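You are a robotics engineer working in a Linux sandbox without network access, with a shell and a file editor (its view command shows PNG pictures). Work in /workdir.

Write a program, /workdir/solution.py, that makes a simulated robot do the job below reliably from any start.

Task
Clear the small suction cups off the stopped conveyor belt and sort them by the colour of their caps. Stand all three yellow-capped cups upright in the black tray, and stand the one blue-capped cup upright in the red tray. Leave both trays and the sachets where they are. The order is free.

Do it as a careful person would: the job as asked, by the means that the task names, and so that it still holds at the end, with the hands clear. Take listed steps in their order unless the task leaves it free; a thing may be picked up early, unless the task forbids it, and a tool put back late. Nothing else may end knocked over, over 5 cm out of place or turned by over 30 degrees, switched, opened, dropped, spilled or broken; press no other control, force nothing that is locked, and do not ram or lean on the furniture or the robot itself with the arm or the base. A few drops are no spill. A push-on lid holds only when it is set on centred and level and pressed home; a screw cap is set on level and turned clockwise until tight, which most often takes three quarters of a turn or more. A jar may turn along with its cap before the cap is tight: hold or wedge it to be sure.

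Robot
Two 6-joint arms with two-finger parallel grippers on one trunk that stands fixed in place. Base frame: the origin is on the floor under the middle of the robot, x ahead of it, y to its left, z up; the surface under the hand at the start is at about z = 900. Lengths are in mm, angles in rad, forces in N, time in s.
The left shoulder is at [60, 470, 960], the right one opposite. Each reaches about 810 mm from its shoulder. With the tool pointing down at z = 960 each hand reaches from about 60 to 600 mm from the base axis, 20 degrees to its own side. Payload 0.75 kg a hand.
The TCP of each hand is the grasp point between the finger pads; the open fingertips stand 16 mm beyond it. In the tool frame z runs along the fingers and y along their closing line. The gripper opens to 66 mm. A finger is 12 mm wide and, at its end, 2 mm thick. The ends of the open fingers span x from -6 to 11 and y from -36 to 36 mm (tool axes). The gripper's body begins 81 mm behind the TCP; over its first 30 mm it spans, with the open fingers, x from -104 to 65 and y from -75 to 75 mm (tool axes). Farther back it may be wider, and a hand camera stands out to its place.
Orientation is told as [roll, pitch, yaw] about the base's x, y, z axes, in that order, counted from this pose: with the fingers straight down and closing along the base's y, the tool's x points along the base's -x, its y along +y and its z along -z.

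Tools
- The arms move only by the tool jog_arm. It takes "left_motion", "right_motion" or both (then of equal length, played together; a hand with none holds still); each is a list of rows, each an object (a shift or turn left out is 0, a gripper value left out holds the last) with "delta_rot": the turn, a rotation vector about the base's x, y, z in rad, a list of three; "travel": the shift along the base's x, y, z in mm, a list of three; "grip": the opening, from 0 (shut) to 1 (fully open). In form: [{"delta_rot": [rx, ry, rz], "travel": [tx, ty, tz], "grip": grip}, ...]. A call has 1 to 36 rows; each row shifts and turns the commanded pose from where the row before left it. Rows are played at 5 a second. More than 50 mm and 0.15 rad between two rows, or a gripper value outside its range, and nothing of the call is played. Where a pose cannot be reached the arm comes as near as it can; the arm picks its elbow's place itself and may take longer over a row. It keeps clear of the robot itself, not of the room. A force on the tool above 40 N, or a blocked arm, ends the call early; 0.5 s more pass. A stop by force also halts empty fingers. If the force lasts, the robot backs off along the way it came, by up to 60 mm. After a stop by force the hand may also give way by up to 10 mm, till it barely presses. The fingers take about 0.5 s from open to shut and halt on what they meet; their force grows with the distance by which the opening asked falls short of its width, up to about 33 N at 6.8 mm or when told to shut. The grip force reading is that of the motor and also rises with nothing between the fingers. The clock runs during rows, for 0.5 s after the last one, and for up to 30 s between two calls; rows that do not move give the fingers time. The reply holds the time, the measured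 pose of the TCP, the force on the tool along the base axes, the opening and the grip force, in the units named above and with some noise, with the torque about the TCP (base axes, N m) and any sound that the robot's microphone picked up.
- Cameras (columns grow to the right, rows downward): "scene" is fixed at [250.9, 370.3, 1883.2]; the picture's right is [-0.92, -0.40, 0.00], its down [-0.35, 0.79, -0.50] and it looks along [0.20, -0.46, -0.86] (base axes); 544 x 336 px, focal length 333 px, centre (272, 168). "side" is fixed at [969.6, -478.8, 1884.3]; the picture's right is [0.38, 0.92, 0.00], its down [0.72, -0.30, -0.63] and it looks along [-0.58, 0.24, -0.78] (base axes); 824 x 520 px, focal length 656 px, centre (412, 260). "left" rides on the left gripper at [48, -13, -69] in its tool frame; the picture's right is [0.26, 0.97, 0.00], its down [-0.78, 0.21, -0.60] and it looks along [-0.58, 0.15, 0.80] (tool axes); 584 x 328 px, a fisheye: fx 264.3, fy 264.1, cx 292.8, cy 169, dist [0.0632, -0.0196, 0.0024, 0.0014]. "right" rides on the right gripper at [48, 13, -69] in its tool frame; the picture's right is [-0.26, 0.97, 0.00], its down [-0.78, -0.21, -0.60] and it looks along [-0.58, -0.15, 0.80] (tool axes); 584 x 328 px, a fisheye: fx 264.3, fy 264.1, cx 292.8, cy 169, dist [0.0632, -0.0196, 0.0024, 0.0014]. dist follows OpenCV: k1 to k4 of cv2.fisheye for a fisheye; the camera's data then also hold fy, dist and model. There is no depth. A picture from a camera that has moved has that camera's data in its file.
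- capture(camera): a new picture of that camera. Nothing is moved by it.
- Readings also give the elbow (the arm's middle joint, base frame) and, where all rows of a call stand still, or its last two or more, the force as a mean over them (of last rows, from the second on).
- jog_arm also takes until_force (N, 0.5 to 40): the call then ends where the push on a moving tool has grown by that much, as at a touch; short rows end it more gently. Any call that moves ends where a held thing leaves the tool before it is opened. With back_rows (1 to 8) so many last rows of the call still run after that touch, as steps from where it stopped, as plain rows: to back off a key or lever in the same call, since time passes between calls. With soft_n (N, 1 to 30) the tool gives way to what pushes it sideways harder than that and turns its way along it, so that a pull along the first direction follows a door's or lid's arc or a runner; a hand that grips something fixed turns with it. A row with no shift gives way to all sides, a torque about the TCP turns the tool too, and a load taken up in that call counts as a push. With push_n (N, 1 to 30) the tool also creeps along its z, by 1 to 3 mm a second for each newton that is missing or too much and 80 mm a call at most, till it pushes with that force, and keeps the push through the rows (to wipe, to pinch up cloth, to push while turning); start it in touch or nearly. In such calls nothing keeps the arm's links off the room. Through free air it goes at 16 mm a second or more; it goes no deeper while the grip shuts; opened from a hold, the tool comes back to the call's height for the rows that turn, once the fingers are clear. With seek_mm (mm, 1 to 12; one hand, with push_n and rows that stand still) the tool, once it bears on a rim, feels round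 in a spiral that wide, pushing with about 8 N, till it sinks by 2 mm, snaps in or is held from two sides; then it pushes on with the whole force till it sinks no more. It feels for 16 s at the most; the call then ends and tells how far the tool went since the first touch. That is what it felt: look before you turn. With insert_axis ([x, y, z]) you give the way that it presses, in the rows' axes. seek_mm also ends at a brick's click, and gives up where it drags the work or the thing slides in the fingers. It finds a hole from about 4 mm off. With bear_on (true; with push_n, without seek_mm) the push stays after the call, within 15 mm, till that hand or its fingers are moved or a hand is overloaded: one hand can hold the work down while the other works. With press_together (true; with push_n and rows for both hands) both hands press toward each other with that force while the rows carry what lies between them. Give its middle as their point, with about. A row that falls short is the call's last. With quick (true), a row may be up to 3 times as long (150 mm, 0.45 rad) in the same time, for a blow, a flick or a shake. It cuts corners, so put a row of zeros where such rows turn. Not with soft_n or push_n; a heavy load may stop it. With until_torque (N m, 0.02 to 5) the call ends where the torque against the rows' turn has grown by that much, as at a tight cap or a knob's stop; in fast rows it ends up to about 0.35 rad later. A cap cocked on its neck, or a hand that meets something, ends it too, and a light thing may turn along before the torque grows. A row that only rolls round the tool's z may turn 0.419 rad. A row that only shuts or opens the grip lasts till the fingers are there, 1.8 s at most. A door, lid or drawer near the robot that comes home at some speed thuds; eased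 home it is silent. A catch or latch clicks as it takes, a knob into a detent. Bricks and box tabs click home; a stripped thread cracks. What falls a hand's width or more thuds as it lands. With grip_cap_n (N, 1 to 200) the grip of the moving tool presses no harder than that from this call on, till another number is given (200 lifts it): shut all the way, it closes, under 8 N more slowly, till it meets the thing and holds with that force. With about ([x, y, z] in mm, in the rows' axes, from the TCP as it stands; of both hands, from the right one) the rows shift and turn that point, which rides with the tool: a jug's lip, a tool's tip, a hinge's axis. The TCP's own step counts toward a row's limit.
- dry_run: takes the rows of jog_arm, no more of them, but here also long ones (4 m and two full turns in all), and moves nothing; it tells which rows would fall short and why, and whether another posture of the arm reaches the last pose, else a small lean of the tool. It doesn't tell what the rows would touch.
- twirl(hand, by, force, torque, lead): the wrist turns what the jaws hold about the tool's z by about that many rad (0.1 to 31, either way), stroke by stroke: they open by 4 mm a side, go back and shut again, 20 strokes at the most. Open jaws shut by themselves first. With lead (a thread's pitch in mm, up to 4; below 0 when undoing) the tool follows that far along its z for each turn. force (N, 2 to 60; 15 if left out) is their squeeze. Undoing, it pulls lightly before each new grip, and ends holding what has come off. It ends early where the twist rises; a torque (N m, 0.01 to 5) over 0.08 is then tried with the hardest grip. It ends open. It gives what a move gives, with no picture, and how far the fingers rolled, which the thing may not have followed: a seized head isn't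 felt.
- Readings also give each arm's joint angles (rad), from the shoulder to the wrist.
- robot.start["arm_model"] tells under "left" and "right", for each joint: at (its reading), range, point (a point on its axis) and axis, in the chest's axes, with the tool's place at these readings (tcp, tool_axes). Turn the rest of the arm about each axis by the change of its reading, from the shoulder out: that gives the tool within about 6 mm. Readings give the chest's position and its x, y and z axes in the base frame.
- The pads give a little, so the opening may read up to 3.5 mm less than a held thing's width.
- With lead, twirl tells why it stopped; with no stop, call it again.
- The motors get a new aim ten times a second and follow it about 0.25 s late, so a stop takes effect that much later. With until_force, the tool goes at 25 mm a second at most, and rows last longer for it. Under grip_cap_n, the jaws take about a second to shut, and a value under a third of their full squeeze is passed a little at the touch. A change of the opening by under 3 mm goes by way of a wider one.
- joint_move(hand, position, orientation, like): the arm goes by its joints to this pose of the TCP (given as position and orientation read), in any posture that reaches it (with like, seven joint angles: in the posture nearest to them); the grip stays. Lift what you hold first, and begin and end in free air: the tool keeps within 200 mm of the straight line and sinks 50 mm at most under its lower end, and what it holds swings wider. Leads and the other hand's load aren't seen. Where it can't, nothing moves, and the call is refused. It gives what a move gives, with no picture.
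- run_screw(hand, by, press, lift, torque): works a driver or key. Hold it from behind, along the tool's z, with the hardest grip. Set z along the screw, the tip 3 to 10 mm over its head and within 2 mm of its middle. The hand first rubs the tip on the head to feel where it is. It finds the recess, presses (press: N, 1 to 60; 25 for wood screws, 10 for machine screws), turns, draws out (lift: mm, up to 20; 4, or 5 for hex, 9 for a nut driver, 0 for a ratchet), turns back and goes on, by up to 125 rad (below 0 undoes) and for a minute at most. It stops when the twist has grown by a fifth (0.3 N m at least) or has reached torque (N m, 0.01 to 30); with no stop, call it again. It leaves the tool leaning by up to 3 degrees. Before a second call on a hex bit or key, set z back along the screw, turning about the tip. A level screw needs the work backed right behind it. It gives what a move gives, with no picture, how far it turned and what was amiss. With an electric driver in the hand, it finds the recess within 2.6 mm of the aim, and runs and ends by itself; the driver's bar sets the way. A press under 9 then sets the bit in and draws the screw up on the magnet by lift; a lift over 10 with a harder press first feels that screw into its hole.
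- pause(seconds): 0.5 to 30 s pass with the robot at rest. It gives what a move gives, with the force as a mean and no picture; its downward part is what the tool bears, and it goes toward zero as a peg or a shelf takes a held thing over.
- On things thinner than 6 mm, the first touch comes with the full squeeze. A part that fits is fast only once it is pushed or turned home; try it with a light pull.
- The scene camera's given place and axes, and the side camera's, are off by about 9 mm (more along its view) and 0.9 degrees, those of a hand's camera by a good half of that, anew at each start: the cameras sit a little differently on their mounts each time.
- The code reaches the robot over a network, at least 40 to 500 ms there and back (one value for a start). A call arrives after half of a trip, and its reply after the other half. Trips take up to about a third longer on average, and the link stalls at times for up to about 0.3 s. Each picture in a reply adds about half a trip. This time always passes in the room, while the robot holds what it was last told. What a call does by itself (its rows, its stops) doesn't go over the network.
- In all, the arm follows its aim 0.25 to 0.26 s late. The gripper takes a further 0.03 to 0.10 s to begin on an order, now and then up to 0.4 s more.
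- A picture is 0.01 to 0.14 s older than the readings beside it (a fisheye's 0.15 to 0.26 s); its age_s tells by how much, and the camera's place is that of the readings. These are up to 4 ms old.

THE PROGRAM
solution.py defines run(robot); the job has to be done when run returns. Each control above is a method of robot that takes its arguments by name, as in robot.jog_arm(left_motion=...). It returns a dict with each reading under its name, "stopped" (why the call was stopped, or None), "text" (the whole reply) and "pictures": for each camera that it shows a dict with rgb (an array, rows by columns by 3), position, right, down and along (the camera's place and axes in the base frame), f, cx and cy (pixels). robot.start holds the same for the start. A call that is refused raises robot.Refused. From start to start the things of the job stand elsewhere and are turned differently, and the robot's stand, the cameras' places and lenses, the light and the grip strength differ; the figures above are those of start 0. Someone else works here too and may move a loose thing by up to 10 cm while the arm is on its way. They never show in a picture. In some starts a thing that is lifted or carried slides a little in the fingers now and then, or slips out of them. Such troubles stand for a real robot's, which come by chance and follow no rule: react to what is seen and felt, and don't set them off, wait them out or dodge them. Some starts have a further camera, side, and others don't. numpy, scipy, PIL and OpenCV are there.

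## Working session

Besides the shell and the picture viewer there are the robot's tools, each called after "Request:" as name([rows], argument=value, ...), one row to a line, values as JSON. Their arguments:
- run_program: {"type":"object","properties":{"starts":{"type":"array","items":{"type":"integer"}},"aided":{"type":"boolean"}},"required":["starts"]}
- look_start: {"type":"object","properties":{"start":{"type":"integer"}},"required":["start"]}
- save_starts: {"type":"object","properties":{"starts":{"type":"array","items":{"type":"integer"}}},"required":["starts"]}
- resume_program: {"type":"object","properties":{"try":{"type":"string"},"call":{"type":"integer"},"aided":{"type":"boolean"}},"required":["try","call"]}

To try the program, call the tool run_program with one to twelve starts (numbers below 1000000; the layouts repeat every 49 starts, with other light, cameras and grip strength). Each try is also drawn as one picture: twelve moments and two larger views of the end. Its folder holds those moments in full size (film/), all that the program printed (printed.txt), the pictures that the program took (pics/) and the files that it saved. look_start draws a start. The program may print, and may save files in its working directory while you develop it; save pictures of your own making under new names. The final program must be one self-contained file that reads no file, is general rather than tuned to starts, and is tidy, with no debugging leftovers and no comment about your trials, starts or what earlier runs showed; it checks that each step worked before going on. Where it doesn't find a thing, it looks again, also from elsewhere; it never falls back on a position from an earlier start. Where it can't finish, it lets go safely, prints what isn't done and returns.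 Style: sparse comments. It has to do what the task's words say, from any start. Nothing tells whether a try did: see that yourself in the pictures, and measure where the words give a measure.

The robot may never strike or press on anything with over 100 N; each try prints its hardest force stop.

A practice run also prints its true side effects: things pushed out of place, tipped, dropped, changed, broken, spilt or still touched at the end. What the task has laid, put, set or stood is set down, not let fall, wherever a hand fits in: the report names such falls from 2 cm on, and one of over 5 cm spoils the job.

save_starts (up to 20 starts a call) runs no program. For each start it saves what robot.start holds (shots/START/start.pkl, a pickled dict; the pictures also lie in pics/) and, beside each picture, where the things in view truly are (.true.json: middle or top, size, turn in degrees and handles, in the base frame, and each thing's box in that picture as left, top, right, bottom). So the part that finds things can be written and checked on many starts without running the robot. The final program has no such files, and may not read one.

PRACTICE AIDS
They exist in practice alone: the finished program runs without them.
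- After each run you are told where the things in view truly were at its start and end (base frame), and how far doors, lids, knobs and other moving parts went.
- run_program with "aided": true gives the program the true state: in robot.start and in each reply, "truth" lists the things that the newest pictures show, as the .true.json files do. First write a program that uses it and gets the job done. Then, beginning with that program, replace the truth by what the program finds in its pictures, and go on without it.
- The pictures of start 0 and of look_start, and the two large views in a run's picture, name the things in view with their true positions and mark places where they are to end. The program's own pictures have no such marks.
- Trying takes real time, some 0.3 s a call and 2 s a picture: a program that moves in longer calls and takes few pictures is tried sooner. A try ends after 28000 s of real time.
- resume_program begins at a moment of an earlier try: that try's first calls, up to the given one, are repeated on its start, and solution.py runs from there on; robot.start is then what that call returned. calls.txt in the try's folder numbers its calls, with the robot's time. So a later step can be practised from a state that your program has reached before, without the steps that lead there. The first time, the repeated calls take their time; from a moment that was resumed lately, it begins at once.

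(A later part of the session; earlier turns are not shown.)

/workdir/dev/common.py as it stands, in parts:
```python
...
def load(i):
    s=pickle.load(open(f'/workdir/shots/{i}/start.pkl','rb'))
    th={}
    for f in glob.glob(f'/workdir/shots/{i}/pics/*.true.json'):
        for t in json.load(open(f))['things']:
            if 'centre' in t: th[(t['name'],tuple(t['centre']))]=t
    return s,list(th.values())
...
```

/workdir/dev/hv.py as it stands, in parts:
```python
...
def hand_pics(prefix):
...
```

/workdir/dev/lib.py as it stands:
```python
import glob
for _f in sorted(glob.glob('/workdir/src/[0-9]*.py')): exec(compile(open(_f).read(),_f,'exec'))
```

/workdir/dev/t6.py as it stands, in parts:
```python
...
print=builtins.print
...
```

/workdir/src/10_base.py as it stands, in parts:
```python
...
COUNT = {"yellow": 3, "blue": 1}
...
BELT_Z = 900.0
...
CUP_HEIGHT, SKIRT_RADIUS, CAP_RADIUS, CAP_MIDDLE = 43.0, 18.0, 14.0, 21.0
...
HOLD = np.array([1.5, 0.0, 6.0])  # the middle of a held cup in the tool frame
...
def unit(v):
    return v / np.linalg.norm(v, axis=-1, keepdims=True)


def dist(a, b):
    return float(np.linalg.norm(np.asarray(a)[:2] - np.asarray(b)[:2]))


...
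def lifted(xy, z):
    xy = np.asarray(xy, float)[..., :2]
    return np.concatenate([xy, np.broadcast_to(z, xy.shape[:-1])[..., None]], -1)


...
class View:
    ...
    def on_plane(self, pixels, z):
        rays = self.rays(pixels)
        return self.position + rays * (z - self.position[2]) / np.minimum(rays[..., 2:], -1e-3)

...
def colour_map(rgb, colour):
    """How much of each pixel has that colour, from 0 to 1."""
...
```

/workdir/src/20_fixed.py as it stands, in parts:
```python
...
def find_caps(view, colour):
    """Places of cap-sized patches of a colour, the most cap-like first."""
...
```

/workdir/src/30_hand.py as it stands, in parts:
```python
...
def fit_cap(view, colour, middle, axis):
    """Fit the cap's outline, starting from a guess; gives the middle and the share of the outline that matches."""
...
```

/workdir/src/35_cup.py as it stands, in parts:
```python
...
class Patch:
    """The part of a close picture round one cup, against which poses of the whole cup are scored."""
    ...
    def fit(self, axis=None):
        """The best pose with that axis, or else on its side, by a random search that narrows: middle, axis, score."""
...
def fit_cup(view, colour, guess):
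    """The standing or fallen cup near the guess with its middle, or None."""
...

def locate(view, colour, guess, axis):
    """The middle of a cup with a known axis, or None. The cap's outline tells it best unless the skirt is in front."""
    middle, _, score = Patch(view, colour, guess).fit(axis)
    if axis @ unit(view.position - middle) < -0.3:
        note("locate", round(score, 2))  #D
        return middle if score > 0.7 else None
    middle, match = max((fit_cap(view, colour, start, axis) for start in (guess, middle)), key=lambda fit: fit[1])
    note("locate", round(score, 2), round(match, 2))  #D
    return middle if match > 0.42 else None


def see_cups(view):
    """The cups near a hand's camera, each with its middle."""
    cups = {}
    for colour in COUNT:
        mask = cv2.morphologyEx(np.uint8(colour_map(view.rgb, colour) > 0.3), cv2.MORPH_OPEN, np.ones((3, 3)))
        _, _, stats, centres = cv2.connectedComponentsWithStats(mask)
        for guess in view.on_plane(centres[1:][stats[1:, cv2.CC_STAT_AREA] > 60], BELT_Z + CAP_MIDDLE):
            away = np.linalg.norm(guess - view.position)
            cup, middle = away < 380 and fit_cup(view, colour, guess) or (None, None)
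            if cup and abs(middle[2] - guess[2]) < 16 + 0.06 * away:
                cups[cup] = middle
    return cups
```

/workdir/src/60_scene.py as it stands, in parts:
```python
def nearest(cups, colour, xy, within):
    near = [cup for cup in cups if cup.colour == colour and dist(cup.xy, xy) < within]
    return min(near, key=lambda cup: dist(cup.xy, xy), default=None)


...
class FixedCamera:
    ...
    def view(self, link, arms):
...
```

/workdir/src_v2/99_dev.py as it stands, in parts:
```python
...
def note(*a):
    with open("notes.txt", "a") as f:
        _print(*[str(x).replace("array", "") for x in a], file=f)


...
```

```bash
cd /workdir && ls runs | tail -20; for s in 251 252; do echo "=== $s"; grep -vE '^\s+(left|right) |^side|^scene|^mount|^follow' runs/014_start$s/notes.txt | awk '/toppled/{f=1} f' | cut -c1-260 | head -70; done
```

```text
012_start206
012_start208
012_start209
012_start210
012_start211
012_start212
012_start213
012_start214
012_start215
012_start218
012_start230
012_start243
013_start245
013_start246
013_start247
013_start248
014_start249
014_start251
014_start252
014_start258
=== 251
toppled: [([454.0, -50.0, 915.0], 97), ([521.0, 15.0, 915.0], 97)]
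survey 74.5 [('y', ([478.2, -30.3]), False, None), ('y', ([590.5,  14.6]), False, None), ('y', ([448.3, -48.8]), False, None), ('b', ([518.3,  17.1]), False, None)] [('black', ([ 492. , -200.9])), ('red', ([480. , 214.1]))] [([-12.1,  10.6]), ([2.2, 7.7])]
PLAN blue [518.3  17.1] left 18 lean 30.0 twist -35.0 None False
fit yellow [470.9 -36.4 921. ] 0.85 0.77 0.73 [483.1 -30.  924.3]
fit yellow [589.   18.2 921. ] 1.27 0.91 0.88 [590.   17.5 923.5]
fit blue [518.4  22.3 921. ] 0.8 1.27 0.57 [527.   10.2 908.8]
hover [('yellow', ([483.1, -30. , 924.3]), None), ('yellow', ([590. ,  17.5, 923.5]), None), ('blue', ([518.9,  23.5, 921.5]), -156)] [0.6 6.4]
Looking again: the blue cup lies on its side.
survey 84.5 [('y', ([478.7, -23.9]), False, None), ('y', ([591.,  21.]), False, None), ('y', ([448.8, -42.5]), False, None), ('b', ([518.9,  23.5]), False, -156)] [('black', ([ 492.6, -194.5])), ('red', ([480.6, 220.5]))] [([-11.6,  17. ]), ([ 2.7, 14.1])]
PLAN yellow [448.8 -42.5] right 16 lean 15.0 twist -16.0 None False
fit yellow [457.4 -45.3 921. ] 0.75 0.83 0.25 [434.3 -63.3 969. ]
fit yellow [576.4  12.1 921. ] 1.05 0.85 0.87 [588.6  17.1 915.1]
fit yellow [ 660.4 -225.   921. ] 0.66 0.82 0.7 [ 820.8 -296.3  827.3]
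fit blue [510.7  12.9 921. ] 0.8 1.1 0.78 [515.   16.  914.3]
hover [('yellow', ([588.6,  17.1, 915.1]), None), ('blue', ([518.2,  18.2, 908.9]), -156)] None
Looking again: the yellow cup is not where it was.
survey 97.4 [('y', ([478.7, -23.9]), False, None), ('y', ([591.,  21.]), False, None), ('y', ([448.8, -42.4]), False, None), ('b', ([518.9,  23.5]), False, -156)] [('black', ([ 492.6, -194.5])), ('red', ([480.6, 220.5]))] [([-11.6,  17. ]), ([ 2.7, 14.1])]
PLAN yellow [448.8 -42.4] right 16 lean 15.0 twist -16.0 None False
fit yellow [457.4 -44.7 921. ] 0.72 0.86 0.43 [456.9 -47.1 901.5]
fit yellow [575.9  12.8 921. ] 1.06 0.86 0.88 [589.9  18.6 914.3]
fit yellow [ 660.1 -225.   921. ] 0.71 0.83 0.73 [ 824.6 -294.   825.2]
fit blue [510.7  13.2 921. ] 0.79 1.12 0.77 [515.   16.7 914.3]
hover [('yellow', ([589.9,  18.6, 914.3]), None), ('blue', ([520.4,  20.5, 907. ]), -158)] None
Looking again: the yellow cup is not where it was.
survey 109.6 [('y', ([478.7, -23.9]), False, None), ('y', ([591.,  21.]), False, None), ('y', ([448.8, -42.4]), False, None), ('b', ([518.9,  23.5]), False, -156)] [('black', ([ 492.6, -194.5])), ('red', ([480.6, 220.5]))] [([-11.6,  17. ]), ([ 2.7, 14.1])]
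PLAN yellow [448.8 -42.4] right 16 lean 15.0 twist -16.0 None False
fit yellow [457.  -45.2 921. ] 0.73 0.86 0.42 [460.7 -48.5 898.2]
fit yellow [575.2  12.3 921. ] 1.04 0.83 0.88 [589.7  18.3 913.7]
fit yellow [ 659.  -224.7  921. ] 0.69 0.81 0.78 [ 823.8 -295.1  826.4]
fit blue [510.1  12.6 921. ] 0.78 1.1 0.77 [514.5  16.3 914.5]
hover [('yellow', ([589.7,  18.3, 913.7]), None), ('blue', ([519.2,  19.4, 907.8]), -157)] None
Looking again: the yellow cup is not where it was.
fit yellow [469.2 -37.3 921. ] 0.69 0.65 0.27 [458.1 -27.  935.3]
fit yellow [587.5  18.4 921. ] 1.14 0.86 0.87 [594.   15.2 919.7]
fit blue [516.7  23.3 921. ] 0.95 1.15 0.65 [530.7  10.7 907. ]
search Cup(colour='yellow', xy=([594. ,  15.2]), heading=None)
search Cup(colour='blue', xy=([512. ,  24.5]), heading=np.float64(-2.715448542401764))
fit yellow [470.5 -40.3 921. ] 0.78 0.69 0.37 [467.3 -52.4 922.3]
fit yellow [456.7 -43.7 921. ] 0.69 0.92 0.62 [493.4   0.7 819.2]
fit yellow [577.3  13.6 921. ] 1.18 0.86 0.88 [588.5  21.9 915. ]
fit blue [509.4  11.8 921. ] 0.74 1.09 0.68 [507.5  12.7 922. ]
search Cup(colour='yellow', xy=([439.3, -60.2]), heading=np.float64(2.400432804463026))
search Cup(colour='yellow', xy=([588.5,  21.9]), heading=None)
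search Cup(colour='blue', xy=([509.5,  15.2]), heading=np.float64(-2.7912188229143853))
survey 138.3 [('y', ([478.7, -23.9]), False, None), ('y', ([591.,  21.]), False, None), ('b', ([518.9,  23.5]), False, -156), ('y', ([439.3, -60.2]), False, 138)] [('black', ([ 492.6, -194.5])), ('red', ([479.6, 222.5]))] [([-11.6,  17. ]), ([ 2.7, 14.1])]
PLAN yellow [478.7 -23.9] right 11 lean 15.0 twist 0.0 None False
fit yellow [459.7 -45.3 921. ] 0.67 0.97 0.43 [457.9 -48.4 900.3]
fit yellow [ 665.1 -225.   921. ] 0.8 0.87 0.75 [ 806.1 -289.3  828.5]
fit yellow [579.2  12.6 921. ] 1.16 0.87 0.9 [586.8  16.8 917.9]
fit blue [512.9  12.4 921. ] 0.78 1.18 0.67 [515.9  17.  914.5]
hover [('yellow', ([445.1, -55.4, 933.3]), 137), ('yellow', ([586.8,  16.8, 917.9]), None), ('blue', ([517.7,  18.5, 910.5]), -159)] None
Looking again: the yellow cup is not where it was.
fit yellow [468.9 -36.6 921. ] 0.73 0.66 0.27 [490.4 -73.7 888.7]
fit yellow [587.2  18.8 921. ] 1.1 0.87 0.88 [592.7  16.4 920.6]
fit blue [517.1  23.3 921. ] 0.95 1.17 0.65 [530.9  11.  906.2]
search Cup(colour='yellow', xy=([592.7,  16.4]), heading=None)
search Cup(colour='blue', xy=([514.4,  23. ]), heading=np.float64(-2.743746503937973))
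fit yellow [469.2 -39.7 921. ] 0.79 0.72 0.48 [467.4 -52.7 921.3]
fit yellow [455.3 -43.6 921. ] 0.74 0.93 0.57 [494.    1.2 821.3]
fit yellow [575.8  13.9 921. ] 1.17 0.86 0.87 [586.7  21.8 915.3]
fit blue [508.4  12.7 921. ] 0.73 1.08 0.7 [506.   12.9 922.1]
search Cup(colour='yellow', xy=([435.6, -62. ]), heading=np.float64(2.4239509334055707))
search Cup(colour='yellow', xy=([586.7,  21.8]), heading=None)
search Cup(colour='blue', xy=([514.6,  21.4]), heading=np.float64(-2.789022692115638))
survey 167.2 [('y', ([478.7, -23.9]), False, None), ('y', ([591.,  21.]), False, None), ('b', ([518.9,  23.5]), False, -156), ('y', ([435.6, -62. ]), False, 139)] [('black', ([ 492.6, -194.5])), ('red', ([480.6, 220.5]))] [([-11.6,  17. ]), ([ 2.7, 14.1])]
PLAN yellow [478.7 -23.9] right 14 lean 15.0 twist 0.0 None False
fit yellow [459.8 -44.6 921. ] 0.67 0.97 0.28 [443.8 -64.8 970.7]
fit yellow [ 665.8 -224.4  921. ] 0.76 0.86 0.85 [ 805.4 -287.9  828.8]
fit yellow [580.   13.8 921. ] 1.16 0.86 0.9 [588.5  18.4 917. ]
fit blue [513.5  13.4 921. ] 0.77 1.17 0.67 [517.2  18.3 913.3]
=== 252
toppled: [([584.0, 133.0, 915.0], 97)]
survey 69.3 [('y', ([556.5,  73. ]), False, None), ('y', ([511.5,  14. ]), False, None), ('y', ([568.7, -26.6]), False, None), ('b', ([585.4, 131.9]), False, None)] [('black', ([ 493.6, -229.9])), ('red', ([574.6, 276.1]))] [([-0.3, -9.9]), ([ -8.5, -15.9])]
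PLAN yellow [511.5  14. ] right 19 lean 30.0 twist 0.0 None False
fit yellow [507.7   7.2 921. ] 1.19 0.83 0.9 [513.4  12.  917.7]
fit yellow [563.7 -28.5 921. ] 1.02 0.83 0.88 [571.1 -26.7 919.4]
fit yellow [549.7  63.3 921. ] 1.23 0.9 0.88 [557.9  71.6 916. ]
fit yellow [ 681.5 -238.6  921. ] 0.85 0.77 0.75 [ 829.6 -317.4  843.6]
hover [('yellow', ([513.4,  12. , 917.7]), None), ('yellow', ([571.1, -26.7, 919.4]), None), ('yellow', ([557.9,  71.6, 916. ]), None)] [ 1.9 -2. ]
locate 1.08 0.87
close 55 [511.2  12.7 918.2] off [-0.4  1.8 56.1]
locate 1.03 0.83
close 18 [511.2  13.9 917.7] off [-0.7  1.5 17.9]
locate 1.04 0.82
close 0 [511.2  14.4 917.9] off [-0.3  0.3  1.9]
locate 1.11 0.72
held [1.6 0.1 2.9] 26.9
to [ 504.5 -176.7] 19.705604897606804
locate 1.08 0.75
held [ 1.5 -0.1  3. ] 26.9
contact 0.3 [4.2 4.  3.9 1.8 0.2 0.3] [5.6, 4.0, 15.6]
locate 1.09 0.72
held [ 1.3 -0.2  3. ] 26.7
fit yellow [ 508.1 -176.6  922.7] 1.23 0.84 0.88 [ 507.5 -178.8  923.3]
stood (Cup(colour='yellow', xy=([ 507.5, -178.8]), heading=None), ([ 507.5, -178.8,  923.3])) [-0.5 -2.2  0.6]
survey 105.5 [('y', ([556.7,  73.5]), False, None), ('y', ([568.4, -26.3]), False, None), ('y', ([ 504.3, -181.5]), True, None), ('b', ([585.6, 132.8]), False, None)] [('black', ([ 493.3, -229.5])), ('red', ([574.3, 276.5]))] [([-0.1, -9. ]), ([ -9.3, -16.1])]
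PLAN yellow [568.4 -26.3] right 19 lean 30.0 twist 0.0 None False
fit yellow [564.5 -30.8 921. ] 1.22 0.84 0.88 [570.8 -26.7 918. ]
fit yellow [550.5  59.6 921. ] 1.14 0.9 0.88 [556.2  70.4 916.2]
fit yellow [ 681.4 -239.8  921. ] 0.87 0.84 0.68 [ 780.3 -291.7  860.1]
hover [('yellow', ([570.8, -26.7, 918. ]), None), ('yellow', ([556.2,  70.4, 916.2]), None)] [ 2.4 -0.5]
locate 1.2 0.87
close 55 [569.2 -25.4 918.3] off [-1.5 -0.1 54.3]
locate 1.19 0.87
close 18 [568.8 -24.9 918.4] off [-0.7  1.  18.2]
locate 1.17 0.87
close 0 [568.9 -24.7 918.1] off [0.5 1.3 1.5]
locate 1.11 0.75
held [ 1.6 -0.1  2.4] 26.9
to [ 486.4 -263.2] 17.625604897606802
locate 1.08 0.72
held [ 1.5 -0.2  2.4] 26.9
contact 0.6 [4.2 3.7 3.9 0.9 0.3 0.1] [2.0, -0.2, 16.9]
locate 0.98 0.68
held [ 1.3 -0.   2.6] 26.9
fit yellow [ 489.4 -262.8  923. ] 1.19 0.85 0.87 [ 489.2 -264.6  924. ]
stood (Cup(colour='yellow', xy=([ 489.2, -264.6]), heading=None), ([ 489.2, -264.6,  924. ])) [-0.2 -1.8  1. ]
survey 141.7 [('y', ([557.3,  75. ]), False, None), ('y', ([ 504.8, -180.2]), True, None), ('y', ([ 484.7, -267.8]), True, None), ('b', ([586.4, 134.7]), False, None)] [('black', ([ 493.8, -227. ])), ('red', ([574.8, 278. ]))] [([ 0.6, -7.1]), ([ -8.9, -14.9])
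PLAN blue [586.4 134.7] left 7 lean 25.0 twist -51.0 None False
fit yellow [556.   85.7 921. ] 1.24 0.84 0.9 [556.   76.4 917.2]
fit blue [577.7 142.8 921. ] 0.81 1.23 0.58 [585.2 128.7 901.8]
hover [('yellow', ([556. ,  76.4, 917.2]), None), ('blue', ([581.5, 138.9, 914.1]), 62)] [-4.9  4.3]
Looking again: the blue cup lies on its side.
survey 150.7 [('y', ([552.4,  79.3]), False, None), ('y', ([ 499.9, -175.9]), True, None), ('y', ([ 479.7, -263.6]), True, None), ('b', ([581.4, 138.9]), False, 62)] [('black', ([ 488.9, -223.7])), ('red', ([569.9, 282.3]))] [([-4.3, -2.8]), ([-13.9, -10.6])]
PLAN yellow [552.4  79.3] right 7 lean 50.0 twist 0.0 [-96.1 -64.2] False
fit yellow [543.8  65.8 921. ] 1.3 0.94 0.87 [555.   76.1 915.6]
hover [('yellow', ([555. ,  76.1, 915.6]), None)] [ 2.7 -3.2]
locate 1.32 0.98
close 55 [553.6  75.5 916. ] off [ 2.  -2.9 51.9]
locate 1.28 0.87
close 18 [553.4  75.7 916.3] off [-0.9 -0.5 17.2]
locate 1.26 0.97
close 0 [553.9  75.8 916. ] off [-0.1 -0.4  2.1]
locate 1.14 0.87
held [1.3 0.1 2.8] 27.0
locate 1.12 0.83
held [ 1.4 -0.1  2.8] 27.0
contact -0.3 [1.3 4.8 3.9 1.4 0.1 0.2] [-0.7, 1.3, 11.4]
locate 1.22 0.85
held [1.4 0.1 2.5] 27.0
fit yellow [456.3  14.8 916.2] 1.3 0.91 0.92 [456.9  13.3 915.9]
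```

```bash
cd /workdir && grep -vE '^\s+(left|right) |^side|^scene|^mount|^follow' runs/014_start252/notes.txt | awk '/toppled/{f=1} f' | cut -c1-240 | tail -n +72 | grep -v "^fit yellow" | head -110
```

```text
survey 186.9 [('y', ([455.7,  14.6]), False, None), ('y', ([ 501.5, -179.3]), True, None), ('y', ([ 481.3, -267. ]), True, None), ('b', ([582.6, 135.2]), False, 62)] [('black', ([ 490.5, -226.2])), ('red', ([572.5, 278.8]))] [([-3.1, -6.6])
PLAN yellow [455.7  14.6] right 11 lean 25.0 twist 0.0 None False
hover [('yellow', ([ 510.3, -178.4,  930. ]), None), ('yellow', ([462.5,   8.4, 918.6]), None)] [ 6.7 -6.1]
locate 1.24 0.88
close 55 [459.5   9.3 919. ] off [-1.2 -1.1 54.4]
locate 1.21 0.85
close 18 [458.9   9.9 918.7] off [-0.7  1.1 17.6]
locate 1.2 0.85
close 0 [459.1  10.5 918.4] off [-0.8  1.6  2.1]
locate 1.13 0.73
held [0.7 0.  2.9] 26.9
to [ 517.3 -235.2] 9.488982269745648
locate 1.11 0.73
held [ 0.6 -0.1  3.1] 26.9
contact -0.0 [ 4.   3.6  4.7  1.4 -0.   0.5] [7.2, 1.9, 16.4]
locate 0.69 0.58
held [0.5 0.  2.9] 26.9
stood (Cup(colour='yellow', xy=([ 517.5, -234.8]), heading=None), ([ 517.5, -234.8,  924.1])) [-0.5 -2.   1.4]
survey 223.4 [('y', ([ 512. , -241.3]), True, None), ('y', ([ 505. , -183.6]), True, None), ('y', ([ 482.6, -272.1]), True, None), ('b', ([587.6, 132.5]), False, 62)] [('black', ([ 493.8, -230.2])), ('red', ([575.8, 274.8]))] [([ 1.9, -9.3]
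PLAN blue [587.6 132.5] left -8 lean 35.0 twist -65.0 [-105.5    2. ] 40.0
fit blue [578.8 145.7 921. ] 0.79 1.07 0.57 [582.  135.4 911.4]
hover [('blue', ([581.2, 134.7, 909.7]), 62)] [-6.3  2.2]
locate 1.11 0.72
close 55 [581.6 135.2 911.3] off [ 1.7 -1.7 59.3]
locate 0.97 0.32
lost None [581.6 135.2 911.3]
Looking again: the blue cup has moved.
survey 240.3 [('y', ([ 505.6, -239.1]), True, None), ('y', ([ 498.7, -181.4]), True, None), ('y', ([ 476.2, -269.9]), True, None), ('b', ([581.2, 134.8]), False, 62)] [('black', ([ 487.5, -228. ])), ('red', ([569.5, 278. ]))] [([-4.4, -7.1]
PLAN blue [581.2 134.8] left -7 lean 35.0 twist -65.0 [-105.5    2.7] 40.0
fit blue [577.9 145.3 921. ] 0.81 1.07 0.62 [582.1 130.6 908.2]
hover [('blue', ([580.8, 133.5, 909.6]), 62)] [-0.4 -1.2]
locate 1.09 0.72
close 55 [581.7 135.2 911. ] off [ 0.1  0.2 59.3]
locate 0.93 0.38
lost None [581.7 135.2 911. ]
Looking again: the blue cup has moved.
fit blue [575.9 146.7 921. ] 0.85 1.14 0.45 [604.  124.1 889.2]
search Cup(colour='blue', xy=([579.7, 142.5]), heading=np.float64(0.8858517654340918))
survey 265.7 [('y', ([ 505.2, -240.3]), True, None), ('y', ([ 498.2, -182.5]), True, None), ('y', ([ 475.8, -271.1]), True, None), ('b', ([579.7, 142.5]), False, 51)] [('black', ([ 487. , -229.2])), ('red', ([569. , 275.8]))] [([-4.9, -8.3]
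PLAN blue [579.7 142.5] left -10 lean 45.0 twist 81.0 [-129.  -158.5] 97.0
fit blue [588.2 144.8 921. ] 0.63 1.17 0.48 [591.6 138.8 920.2]
hover [('blue', ([598.9, 142.4, 911.8]), 60)] [19.2 -0.1]
Looking again: the blue cup is farther out than it seemed.
fit blue [575.8 147.1 921. ] 0.87 1.14 0.37 [609.9 119.5 882.2]
search Cup(colour='blue', xy=([581.4, 142. ]), heading=np.float64(0.8675375264782436))
survey 284.8 [('y', ([ 524.4, -240.4]), True, None), ('y', ([ 517.4, -182.7]), True, None), ('y', ([ 495. , -271.2]), True, None), ('b', ([581.4, 142. ]), False, 50)] [('black', ([ 506.2, -230.3])), ('red', ([587.2, 275.7]))] [([14.3, -8.4]
PLAN blue [581.4 142. ] left -10 lean 45.0 twist 80.0 [-112.  -158.9] 97.0
fit blue [587.3 144.8 921. ] 0.65 1.13 0.47 [591.1 138.8 920.1]
hover [('blue', ([597.5, 142.8, 912.3]), 62)] [16.1  0.8]
Looking again: the blue cup is farther out than it seemed.
fit blue [576.4 146.8 921. ] 0.85 1.15 0.5 [607.3 122.5 886. ]
search Cup(colour='blue', xy=([579.8, 143.3]), heading=np.float64(0.8588218945488892))
survey 304.1 [('y', ([ 540.4, -239.6]), True, None), ('y', ([ 533.4, -181.9]), True, None), ('y', ([ 511. , -270.4]), True, None), ('b', ([579.8, 143.3]), False, 49)] [('black', ([ 522.3, -228.6])), ('red', ([604.3, 276.4]))] [([30.4, -7.7]
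PLAN blue [579.8 143.3] left -11 lean 45.0 twist 79.0 [ -93.8 -158.7] 97.0
fit blue [586.9 144.7 921. ] 0.63 1.14 0.42 [594.8 141.6 917.7]
hover [('blue', ([595.5, 141.4, 913. ]), 61)] [15.7 -1.9]
Looking again: the blue cup is farther out than it seemed.
fit blue [576.6 146.6 921. ] 0.88 1.14 0.45 [609.9 120.8 883.3]
search Cup(colour='blue', xy=([576.6, 147. ]), heading=np.float64(0.8804298694797688))
survey 323.3 [('y', ([ 556.2, -241.5]), True, None), ('y', ([ 549.2, -183.8]), True, None), ('y', ([ 526.8, -272.3]), True, None), ('b', ([576.6, 147. ]), False, 50)] [('black', ([ 538. , -230.4])), ('red', ([619. , 274.6]))] [([46.1, -9.6]
PLAN blue [576.6 147. ] left -15 lean 45.0 twist 81.0 [ -75.3 -164.3] 97.0
fit blue [588.2 145.3 921. ] 0.6 1.18 0.43 [591.2 139.3 920.3]
hover [('blue', ([597.2, 141.7, 912.5]), 62)] [20.6 -5.2]
Looking again: the blue cup is farther out than it seemed.
fit blue [450.4 -75.5 921. ] 0.45 0.69 0.0 [459.5 -98.  920.4]
fit blue [576.2 146.1 921. ] 0.83 1.16 0.43 [601.5 122.7 891.1]
search Cup(colour='blue', xy=([577.1, 145.1]), heading=np.float64(0.9044654729217997))
survey 343.2 [('y', ([ 576.7, -246.7]), True, None), ('y', ([ 569.7, -189. ]), True, None), ('y', ([ 547.3, -277.6]), True, None), ('b', ([577.1, 145.1]), False, 52)] [('black', ([ 558.5, -235.6])), ('red', ([639.5, 269.4]))] [([ 66.6, -14.
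PLAN blue [577.1 145.1] left -11 lean 45.0 twist 82.0 [ -59.4 -192.9] 97.0
fit blue [588.7 145.8 921. ] 0.6 1.16 0.5 [593.  140.4 919.9]
hover [('blue', ([597.2, 141.7, 913.4]), 60)] [20.  -3.4]
Looking again: the blue cup is farther out than it seemed.
fit blue [576.4 146.8 921. ] 0.86 1.16 0.48 [604.6 125.3 889.3]
search Cup(colour='blue', xy=([581.3, 141.7]), heading=np.float64(0.8725231528586095))
survey 361.7 [('y', ([ 596.8, -250.1]), True, None), ('y', ([ 589.8, -192.4]), True, None), ('y', ([ 567.3, -280.9]), True, None), ('b', ([581.3, 141.7]), False, 50)] [('black', ([ 578.6, -239. ])), ('red', ([660.6, 266. ]))] [([ 86.7, -18.
PLAN blue [581.3 141.7] left -16 lean 55.0 twist 83.0 [ -43.1 -192.8] 97.0
fit blue [585.7 146.5 921. ] 0.49 1.05 0.35 [581.  130.5 927.6]
hover [('blue', ([602.6, 143.2, 914.8]), 58)] [21.3  1.5]
Looking again: the blue cup is farther out than it seemed.
fit blue [576.8 146.4 921. ] 0.88 1.15 0.45 [628.2 102.4 859.2]
search Cup(colour='blue', xy=([577.7, 145.3]), heading=np.float64(0.8600114148079211))
survey 380.2 [('y', ([ 618.1, -248.6]), True, None), ('y', ([ 611.1, -190.9]), True, None), ('y', ([ 588.7, -279.4]), True, None), ('b', ([577.7, 145.3]), False, 49)] [('black', ([ 599.9, -237.5])), ('red', ([680.9, 267.5]))] [([108. , -16.
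PLAN blue [577.7 145.3] left -16 lean 45.0 twist -82.0 [0. 0.] 34.0
fit blue [579.9 149.2 921. ] 0.7 0.97 0.58 [572.3  81.  884.9]
hover [('blue', ([581.5, 135.4, 909.3]), 57)] [ 3.7 -9.9]
locate 0.61 0.45
close 55 [581.1 134.1 910.7] off [-16.4  -0.8  48.7]
locate 0.68 0.47
close 18 [581.2 134.  910.9] off [11.3  2.6 26.4]
locate 0.4 0.33
lost None [581.2 134.  910.9]
Looking again: the blue cup has moved.
fit blue [576.7 145.6 921. ] 0.79 1.14 0.55 [640.2  92.2 844.4]
search Cup(colour='blue', xy=([584.8, 137.9]), heading=np.float64(0.86818076484066))
survey 404.2 [('y', ([ 621.8, -258.5]), True, None), ('y', ([ 614.8, -200.8]), True, None), ('y', ([ 592.4, -289.3]), True, None), ('b', ([584.8, 137.9]), False, 50)] [('black', ([ 603.6, -247.4])), ('red', ([686.6, 246.6]))] [([111.7, -26.
PLAN blue [584.8 137.9] left -23 lean 55.0 twist -83.0 [  3.7 -52.7] 31.0
fit blue [581.4 143.7 921. ] 0.55 0.56 0.53 [544.3 -97.5 840.1]
hover [] None
Looking again: the blue cup is not where it was.
fit blue [576.7 145.5 921. ] 0.77 1.12 0.42 [613.1 117.2 878.1]
search Cup(colour='blue', xy=([583.4, 139.3]), heading=np.float64(0.8710900834309425))
survey 422.1 [('y', ([ 621.8, -258.5]), True, None), ('y', ([ 614.8, -200.8]), True, None), ('y', ([ 592.4, -289.3]), True, None), ('b', ([583.4, 139.3]), False, 50)] [('black', ([ 603.6, -247.4])), ('red', ([686.6, 246.6]))] [([111.7, -26.
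PLAN blue [583.4 139.3] left -18 lean 45.0 twist -81.0 [  5.2 -54. ] 34.0
fit blue [580.3 144.6 921. ] 0.55 0.86 0.53 [570.9   1.9 846.4]
hover [('blue', ([579.8, 130.5, 908. ]), 60)] [-3.5 -8.8]
locate 0.45 0.32
lost None [579.8 130.5 908. ]
Looking again: the blue cup has moved.
fit blue [576.8 145.9 921. ] 0.78 1.14 0.53 [641.6  90.6 841.8]
search Cup(colour='blue', xy=([585.3, 138.4]), heading=np.float64(0.8674419844130871))
```

```bash
cd /workdir && cat dev/hv.py dev/fs.py dev/sd.py dev/h6.py dev/t6.py | head -150; python3 - <<'E'
import json,glob
f=sorted(glob.glob('/workdir/shots/*/pics/*side*.true.json'))
print(len(f))
for g in f[:3]:
    d=json.load(open(g)); print([(t['name'],t.get('centre') or t.get('top'),t.get('size')) for t in (d if isinstance(d,list) else d['things'])])
E
```

```text
"""collect hand-camera pictures from aided logs with truth"""
from lib import *
import pickle,glob,re,builtins
print=builtins.print
def hand_pics(prefix):
    for d in sorted(glob.glob(f'/workdir/runs/{prefix}*')):
        L=pickle.load(open(d+'/log.pkl','rb'))
        mounts={}
        for l in open((glob.glob(d+'/notes.txt')+[d+'/printed.txt'])[0]):
            m=re.match(r'mount (\w+) \[(.*)\]',l)
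            if m: mounts[m[1]]=np.array(m[2].split(),float)
        last=L[0][2]
        for k,(n,kw,r) in enumerate(L):
            if n=='jog_arm': last=r
            if n=='capture' and kw['camera'] in HANDS:
                h=kw['camera']; p=dict(r['pictures'][h]); p['rgb']=cv2.imdecode(p['rgb'],1)
                v=View(p,colour_cast(dict(rgb=cv2.imdecode(L[0][2]['pictures'][h]['rgb'],1)))); pos,ax=read_pose(last,h); v.position=pos+ax@mounts[h]
                cups=[t for t in r.get('truth',last.get('truth',[])) if 'cup' in t['name'] and 'centre' in t]
                yield dict(run=d.split('/')[-1],k=k,hand=h,view=v,pos=pos,axes=ax,width=last[h+'_width'],cups=cups,raw=p['rgb'])
def draw(img,view,middle,axis,col=(255,0,255),s=1):
    pts=view.project(solid(CAP_SHAPE,middle,axis))
    cv2.polylines(img,[np.int32(cv2.convexHull(np.float32((pts+0.5)*s)))],True,col,1)
import pickle,sys,glob,numpy as np
np.set_printoptions(precision=1,suppress=True,linewidth=200)
for d in sorted(glob.glob(f'/workdir/runs/{sys.argv[1]}*')):
    L=[e for e in pickle.load(open(d+'/log.pkl','rb')) if e[0]!='capture']
    mx=max((np.linalg.norm(r[h+'_wrist_force']),k,h) for k,(n,kw,r) in enumerate(L) for h in('left','right'))
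    print(d[-11:],'max F',np.round(mx[0]),mx[2],np.array(L[mx[1]][2][mx[2]+'_position']))
    for k,(n,kw,r) in enumerate(L):
        if r['stopped']:
            for n,kw,r in L[k-2:k+1]:
                h=list(kw)[0].split('_')[0]; rows=kw[h+'_motion']
                print('   ',r['t'],h,len(rows),np.array(rows[0]['travel']),np.degrees(rows[0].get('delta_rot',[0,0,0])),'at',np.array(r[h+'_position']),'F',r[h+'_wrist_force'],'q',np.degrees(r[h+'_joint angles']).round(),bool(r['stopped']))
            print('   ',r['text'][:260])
"""set-down sequences: true cup height, step, force"""
import pickle,sys,glob,numpy as np
np.set_printoptions(precision=1,suppress=True,linewidth=250)
for d in sorted(glob.glob(f'/workdir/runs/{sys.argv[1]}*')):
    L=[e for e in pickle.load(open(d+'/log.pkl','rb')) if e[0]!='capture']
    seq=[]
    for k,(n,kw,r) in enumerate(L):
        if n!='jog_arm': continue
        h=list(kw)[0].split('_')[0]; rows=kw[h+'_motion']
        if len(rows)==1 and np.allclose(rows[0]['travel'],[0,0,-4]):
            p=np.array(r[h+'_position']); p0=np.array(L[k-1][2][h+'_position'])
            cs=[np.array(t['centre']) for t in r.get('truth',[]) if 'centre' in t and 'cup' in t['name']]
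            c=min(cs,key=lambda c:np.linalg.norm(c-p))
            seq.append((p0[2]-p[2],c[2],r[h+'_wrist_force'][2],np.degrees(r[h+'_joint angles'][3])))
        elif seq:
            s=np.array(seq); seq=[]
            if len(sys.argv)>2 and s[-1,1]<928: continue
            print(d[-7:],h[0],'elb',round(s[-1,3]),'step',s[:,0],'z',(s[:,1]-900).round().astype(int),'Fz',s[:,2].round().astype(int))
from hv import *
import sys,time
from multiprocessing import Pool
def one(run):
  out=[]; prevw=66
  for e in hand_pics(run):
    v=e['view']; nominal=e['pos']+e['axes']@HOLD
    if not e['cups']: continue
    if 8<e['width']<38:
        c=min(e['cups'],key=lambda t:np.linalg.norm(np.array(t['centre'])-e['pos'])); col='yellow' if 'yellow' in c['name'] else 'blue'
        m,_,s=Patch(v,col,nominal-4*UP).fit(UP); m2,_,match=fit_cap(v,col,m)
        out.append(('held',run,e['k'],col,s,match,(m-nominal)@e['axes'],(m2-nominal)@e['axes'],(np.array(c['centre'])-nominal)@e['axes']))
    elif e['width']>60 or 39<e['width']<45:
        p=nominal+e['axes'][:,2]*(135 if e['width']>60 else 60)
        c=min(e['cups'],key=lambda t:dist(t['centre'],p)); col='yellow' if 'yellow' in c['name'] else 'blue'
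        gs=[v.on_plane(v.project(g),917+6*(e['width']<60)) for g in cap_guesses(v,col)]
        g=min(gs,key=lambda g:dist(g,c['centre']))
        P=Patch(v,col,g); m,_,su=P.fit(UP); sl=P.fit()[2]; m2,_,match=fit_cap(v,col,m)
        out.append(('hover' if e['width']>60 else 'stood',run,e['k'],col,su,match,sl,m-c['centre'],m2-c['centre']))
  return out
runs=[d.split('/')[-1] for p in sys.argv[1:] for d in sorted(glob.glob(f'/workdir/runs/{p}*'))]
R=sum(Pool(2).map(one,runs),[]); np.set_printoptions(precision=2)
pc=lambda x:np.percentile(x,[0,2,10,50,90,100],axis=0).T
for kind in('hover','stood'):
    S=[r for r in R if r[0]==kind]; print(kind,len(S),'su',pc([r[4] for r in S]),'match',pc([r[5] for r in S]),'su-sl',pc([r[4]-r[6] for r in S]))
    print(' patch z err',pc([r[7][2] for r in S]),'cap z err',pc([r[8][2] for r in S]),'diff',pc([np.linalg.norm(r[7]-r[8]) for r in S]))
S=[r for r in R if r[0]=='held']; print('held',len(S),pc([r[4] for r in S]),pc([r[5] for r in S]))
np.set_printoptions(precision=1)
print('patch-truth\n',pc([r[6]-r[8] for r in S]),'\ncap-truth\n',pc([r[7]-r[8] for r in S]))
for r in S:
    if np.linalg.norm(r[6]-r[7])>5: print(r[1][-3:],r[2],r[3],'%.2f %.2f'%r[4:6],*r[6:])
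from common import *
from lib import *
import time,sys,builtins
print=builtins.print
np.set_printoptions(precision=0,suppress=True,linewidth=200)
class Rb: pass
def setup(i):
    r=Rb(); r.start=start(i); link=Link(r); arms=[Arm(link,h) for h in HANDS]
    th=truth(i)
    cups=[Cup(c,np.array(t['centre'][:2])) for t in th for c in COUNT if c in t['name']]
    trays={c:Tray(c,np.array(t['centre'][:2]),np.radians(t['yaw'])) for t in th for c in TRAY_SIZE if c in t['name']}
    return arms,cups,trays,Layout(cups,trays)
def one(i):
    arms,cups,trays,L=setup(i); out=f'{i:2}'; t0=time.time(); worst=99
    if len(sys.argv)>1:
        rng=np.random.default_rng(i); c=cups[rng.integers(4)]; c.heading=rng.uniform(-3.14,3.14); out+=f' {c.xy} h{np.degrees(c.heading):.0f}'
    for k in range(12):
        todo=[c for c in cups if not L.is_sorted(c) or c.fallen]
        if not todo: break
        T=L.plan(arms,todo)
        if T is None: out+=' STUCK'; break
        tw=np.degrees(T.arm.twist(lifted(T.cup.xy,920),T.axes)); f=''
        if T.offset is None:
            sc,sp,ax=L.drops(T.arm,T.cup); T.cup.xy=sp[T.lean]; w=''
        else:
            T.cup.xy=T.cup.xy+T.offset; w='R'+str(T.cup.xy)
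            if T.cup.fallen:
                a=T.end_axes@T.axes.T@T.cup.axis; T.cup.heading=None if a[2]>0.5 else bearing(a); f='F' if T.cup.fallen else 'U'; w+=f'l{np.degrees(np.arcsin(-T.end_axes[2,0])):.0f}'
        worst=min(worst,T.score)
        if f or (len(sys.argv)==1 and T.score<6): out+=f' |{f}{T.cup.colour[0]}{T.arm.hand[0]} s{T.score:.0f} l{np.degrees(np.arcsin(-T.axes[2,0])):.0f} t{tw:.0f} {w}'
    return out+f' n{k} worst {worst:.0f} {time.time()-t0:.0f}s'
if __name__=='__main__':
    from multiprocessing import Pool
    for o in Pool(2).map(one,range(49)):
        if '|' in o or 'STUCK' in o: print(o)
80
[('yellow-capped suction cup', [554.0, -57.0, 921.0], [36.0, 36.0, 43.0]), ('black parts tray', [526.0, -218.0, 904.0], [154.0, 224.0]), ('yellow-capped suction cup', [521.0, 4.0, 921.0], [36.0, 36.0, 43.0]), ('yellow-capped suction cup', [598.0, 129.0, 921.0], [36.0, 36.0, 43.0]), ('blue-capped suction cup', [466.0, 130.0, 921.0], [36.0, 36.0, 43.0]), ('red hold tray', [500.0, 260.0, 904.0], [124.0, 184.0]), ('conveyor belt', [505.0, -856.0, 871.0], None), ('red hold tray', [500.0, 260.0, 914.0], [140.0, 200.0, 28.0]), ('weed killer sachet', [420.0, 370.0, 903.0], [96.0, 79.0, 6.0]), ('black parts tray', [526.0, -218.0, 914.0], [170.0, 240.0, 28.0])]
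[('yellow-capped suction cup', [533.0, -10.0, 921.0], [36.0, 36.0, 43.0]), ('black parts tray', [519.0, -170.0, 904.0], [154.0, 224.0]), ('yellow-capped suction cup', [469.0, 75.0, 921.0], [36.0, 36.0, 43.0]), ('yellow-capped suction cup', [606.0, 96.0, 921.0], [36.0, 36.0, 43.0]), ('blue-capped suction cup', [495.0, 141.0, 921.0], [36.0, 36.0, 43.0]), ('red hold tray', [608.0, 348.0, 905.0], [124.0, 184.0]), ('conveyor belt', [505.0, -807.0, 871.0], None), ('weed killer sachet', [420.0, 420.0, 903.0], [96.0, 79.0, 6.0]), ('black parts tray', [519.0, -170.0, 914.0], [170.0, 240.0, 28.0]), ('weed killer sachet', [467.0, -1074.0, 903.0], [96.0, 79.0, 6.0]), ('red hold tray', [608.0, 348.0, 915.0], [140.0, 200.0, 28.0])]
[('yellow-capped suction cup', [570.0, -23.0, 921.0], [36.0, 36.0, 43.0]), ('black parts tray', [500.0, -150.0, 904.0], [154.0, 224.0]), ('yellow-capped suction cup', [514.0, 48.0, 921.0], [36.0, 36.0, 43.0]), ('yellow-capped suction cup', [622.0, 129.0, 921.0], [36.0, 36.0, 43.0]), ('blue-capped suction cup', [495.0, 165.0, 921.0], [36.0, 36.0, 43.0]), ('red hold tray', [573.0, 382.0, 904.0], [124.0, 184.0]), ('conveyor belt', [505.0, -806.0, 871.0], None), ('weed killer sachet', [420.0, 420.0, 903.0], [96.0, 79.0, 6.0]), ('red hold tray', [573.0, 382.0, 914.0], [140.0, 200.0, 28.0]), ('weed killer sachet', [467.0, -1074.0, 903.0], [96.0, 79.0, 6.0]), ('black parts tray', [500.0, -150.0, 914.0], [170.0, 240.0, 28.0])]
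```

View /workdir/start0/pics/000_side.png

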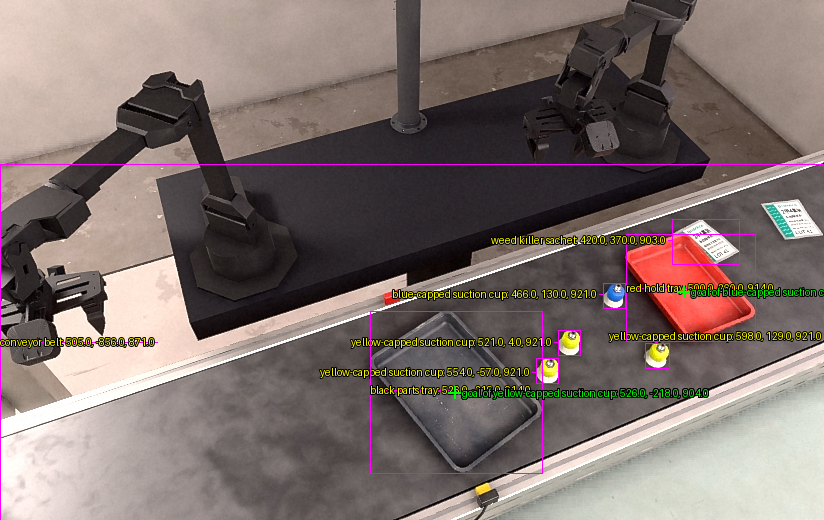

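```bash
cd /workdir && cat dev/lib.py dev/common.py | head -40 && cp -r src src_v3 && python3 - <<'E'
import re
p='/workdir/src/35_cup.py'; s=open(p).read()
old=s[s.index('def locate('):]
new='''def locate(view, colour, guess, axis):
    """The middle of a cup with a known axis, or None. The cap's outline tells it best unless the skirt is in front."""
    middle, _, score = Patch(view, colour, guess).fit(axis)
    if axis @ unit(view.position - middle) > -0.3:
        outlined, match = max((fit_cap(view, colour, start, axis) for start in (guess, middle)), key=lambda fit: fit[1])
        note("locate", round(score, 2), round(match, 2))  #D
        if match > 0.42:
            return outlined
    note("locate by patch", round(score, 2))  #D
    return middle if score > 0.75 else None


def see_cups(view):
    """The cups near a hand's camera, each with its middle."""
    cups = {}
    for colour in COUNT:
        for xy, _ in find_caps(view, colour):
            guess = lifted(xy, BELT_Z + CAP_MIDDLE)
            away = np.linalg.norm(guess - view.position)
            cup, middle = away < 380 and fit_cup(view, colour, guess) or (None, None)
            if cup and abs(middle[2] - guess[2]) < 16 + 0.06 * away and not nearest(cups, colour, cup.xy, 20):
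                cups[cup] = middle
    return cups
'''
s=s.replace(old,new); open(p,'w').write(s)
E
cat > dev/h7.py <<'E'
"""see_cups on hover pictures: old blobs against find_caps"""
from hv import *
import sys
from multiprocessing import Pool
def old_see(view):
    cups = {}
    for colour in COUNT:
        mask = cv2.morphologyEx(np.uint8(colour_map(view.rgb, colour) > 0.3), cv2.MORPH_OPEN, np.ones((3, 3)))
        _, _, stats, centres = cv2.connectedComponentsWithStats(mask)
        for guess in view.on_plane(centres[1:][stats[1:, cv2.CC_STAT_AREA] > 60], BELT_Z + CAP_MIDDLE):
            away = np.linalg.norm(guess - view.position)
            cup, middle = away < 380 and fit_cup(view, colour, guess) or (None, None)
            if cup and abs(middle[2] - guess[2]) < 16 + 0.06 * away:
                cups[cup] = middle
    return cups
def one(run):
    out=[]
    for e in hand_pics(run):
        if e['width']<60 or not e['cups']: continue
        v=e['view']; p=e['pos']+e['axes']@HOLD+e['axes'][:,2]*135
        tgt=min(e['cups'],key=lambda t:dist(t['centre'],p))
        res=[]
        for f in (old_see,see_cups):
            seen=f(v); r=[]
            for t in e['cups']:
                col='yellow' if 'yellow' in t['name'] else 'blue'
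                n=min([c for c in seen if c.colour==col and dist(c.xy,t['centre'])<24],key=lambda c:dist(c.xy,t['centre']),default=None)
                r.append((t is tgt and dist(t['centre'],p)<40, t['tilt']>30, n is not None, n is not None and n.fallen==(t['tilt']>30), n and dist(n.xy,t['centre'])))
            false=[c for c in seen if all(dist(c.xy,t['centre'])>=24 for t in e['cups'])]
            res.append((r,len(false)))
        out.append((run,e['k'],res))
    return out
if __name__=='__main__':
    runs=[d.split('/')[-1] for p in sys.argv[1:] for d in sorted(glob.glob(f'/workdir/runs/{p}*'))]
    R=sum(Pool(2).map(one,runs),[])
    for i,name in enumerate(('old','new')):
        rows=[x for r in R for x in r[2][i][0]]
        for tgt in (True,False):
            for fal in (False,True):
                S=[x for x in rows if x[0]==tgt and x[1]==fal]
                if S: print(name,'target' if tgt else 'other','fallen' if fal else 'upright',len(S),'found',sum(x[2] for x in S),'right',sum(x[3] for x in S))
        print(name,'false',sum(r[2][i][1] for r in R))
    for r in R:
        for a,b in zip(r[2][0][0],r[2][1][0]):
            if a[0] and a[3] and not b[3]: print('worse',r[0],r[1],a,b)
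E
nproc; cd dev && time python3 -W ignore h7.py 011 012 013 014
```

```text
import glob
for _f in sorted(glob.glob('/workdir/src/[0-9]*.py')): exec(compile(open(_f).read(),_f,'exec'))
import pickle, json, glob, numpy as np
def load(i):
    s=pickle.load(open(f'/workdir/shots/{i}/start.pkl','rb'))
    th={}
    for f in glob.glob(f'/workdir/shots/{i}/pics/*.true.json'):
        for t in json.load(open(f))['things']:
            if 'centre' in t: th[(t['name'],tuple(t['centre']))]=t
    return s,list(th.values())
import os
IDS=sorted(int(d) for d in os.listdir('/workdir/shots'))
def truth(i):
    th={}
    for j in IDS:
        if j%49==i%49:
            for f in glob.glob(f'/workdir/shots/{j}/pics/*.true.json'):
                for t in json.load(open(f))['things']:
                    if 'centre' in t: th[(t['name'],tuple(t['centre']))]=t
    return list(th.values())
def start(i): return pickle.load(open(f'/workdir/shots/{i}/start.pkl','rb'))
2
old target upright 123 found 118 right 118
old target fallen 64 found 54 right 42
old other upright 1012 found 311 right 310
old other fallen 241 found 85 right 80
old false 13
new target upright 123 found 120 right 118
new target fallen 64 found 52 right 41
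new other upright 1012 found 319 right 319
new other fallen 241 found 123 right 110
new false 7
worse 013_start245 48 (True, True, True, True, 6.622032364739696) (True, True, False, False, None)
worse 014_start252 283 (True, True, True, True, 19.345387129499397) (True, True, False, False, None)
worse 014_start258 119 (True, True, True, True, 6.95690045808977) (True, True, False, False, None)
worse 014_start258 266 (True, True, True, True, 9.815523662465747) (True, True, True, False, 8.544145938542352)
real	7m22.865s
user	12m9.417s
sys	0m50.543s
```

```bash
cd /workdir/dev && cat > h8.py <<'E'
from hv import *
import sys
want=[('013_start245',48),('014_start252',283),('014_start258',119),('014_start258',266)]
tiles=[]
for run in sorted({w[0] for w in want}|{'014_start251'}):
    n=0
    for e in hand_pics(run):
        if (run,e['k']) in want or (run.endswith('251') and e['width']>60 and e['k']>95 and n<2 and (n:=n+1)):
            v=e['view']; im=e['raw'].copy()
            print(run,e['k'],[(c,np.round(xy),round(s,2)) for c in COUNT for xy,s in find_caps(v,c)],[(t['centre'],t['tilt']) for t in e['cups']])
            cv2.putText(im,f"{run} {e['k']}",(5,15),0,0.5,(255,0,255),1); tiles.append(im)
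while len(tiles)%2: tiles.append(tiles[0]*0)
cv2.imwrite('/workdir/pics/h8.png',np.vstack([np.hstack(tiles[i:i+2]) for i in range(0,len(tiles),2)])[...,::-1])
E
python3 -W ignore h8.py
```

```text
013_start245 48 [('yellow', array([525., -18.]), np.float32(0.72)), ('yellow', array([563., 146.]), np.float64(0.48)), ('blue', array([461., -80.]), np.float32(0.33))] [([554.0, -57.0, 921.0], 0), ([557.0, 12.0, 915.0], 97), ([598.0, 129.0, 921.0], 0), ([430.0, 63.0, 915.0], 97)]
014_start251 98 [('yellow', array([454., -48.]), np.float64(1.03)), ('yellow', array([582.,  16.]), np.float64(0.74)), ('yellow', array([480., -30.]), np.float64(0.43)), ('blue', array([515.,  14.]), np.float64(0.6))] [([454.0, -50.0, 915.0], 97), ([483.0, -32.0, 921.0], 0), ([592.0, 14.0, 921.0], 0), ([521.0, 15.0, 915.0], 97)]
014_start251 104 [('yellow', array([591.,  16.]), np.float64(0.78)), ('yellow', array([454., -58.]), np.float64(0.4)), ('blue', array([519.,  21.]), np.float64(0.71))] [([454.0, -50.0, 915.0], 97), ([483.0, -32.0, 921.0], 0), ([592.0, 14.0, 921.0], 0), ([521.0, 15.0, 915.0], 97)]
014_start252 283 [] [([491.0, -264.0, 925.0], 0), ([509.0, -177.0, 925.0], 0), ([520.0, -233.0, 925.0], 0), ([584.0, 133.0, 915.0], 97)]
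014_start258 119 [('yellow', array([ 497., -266.]), np.float64(0.76)), ('yellow', array([ 560., -208.]), np.float64(0.63))] [([557.0, -205.0, 919.0], 97), ([495.0, -263.0, 925.0], 0), ([567.0, 30.0, 921.0], 0), ([629.0, 155.0, 915.0], 97)]
014_start258 266 [('blue', array([617., 162.]), np.float64(0.43))] [([571.0, -186.0, 925.0], 0), ([495.0, -263.0, 925.0], 0), ([538.0, -225.0, 925.0], 0), ([629.0, 155.0, 915.0], 97)]
```

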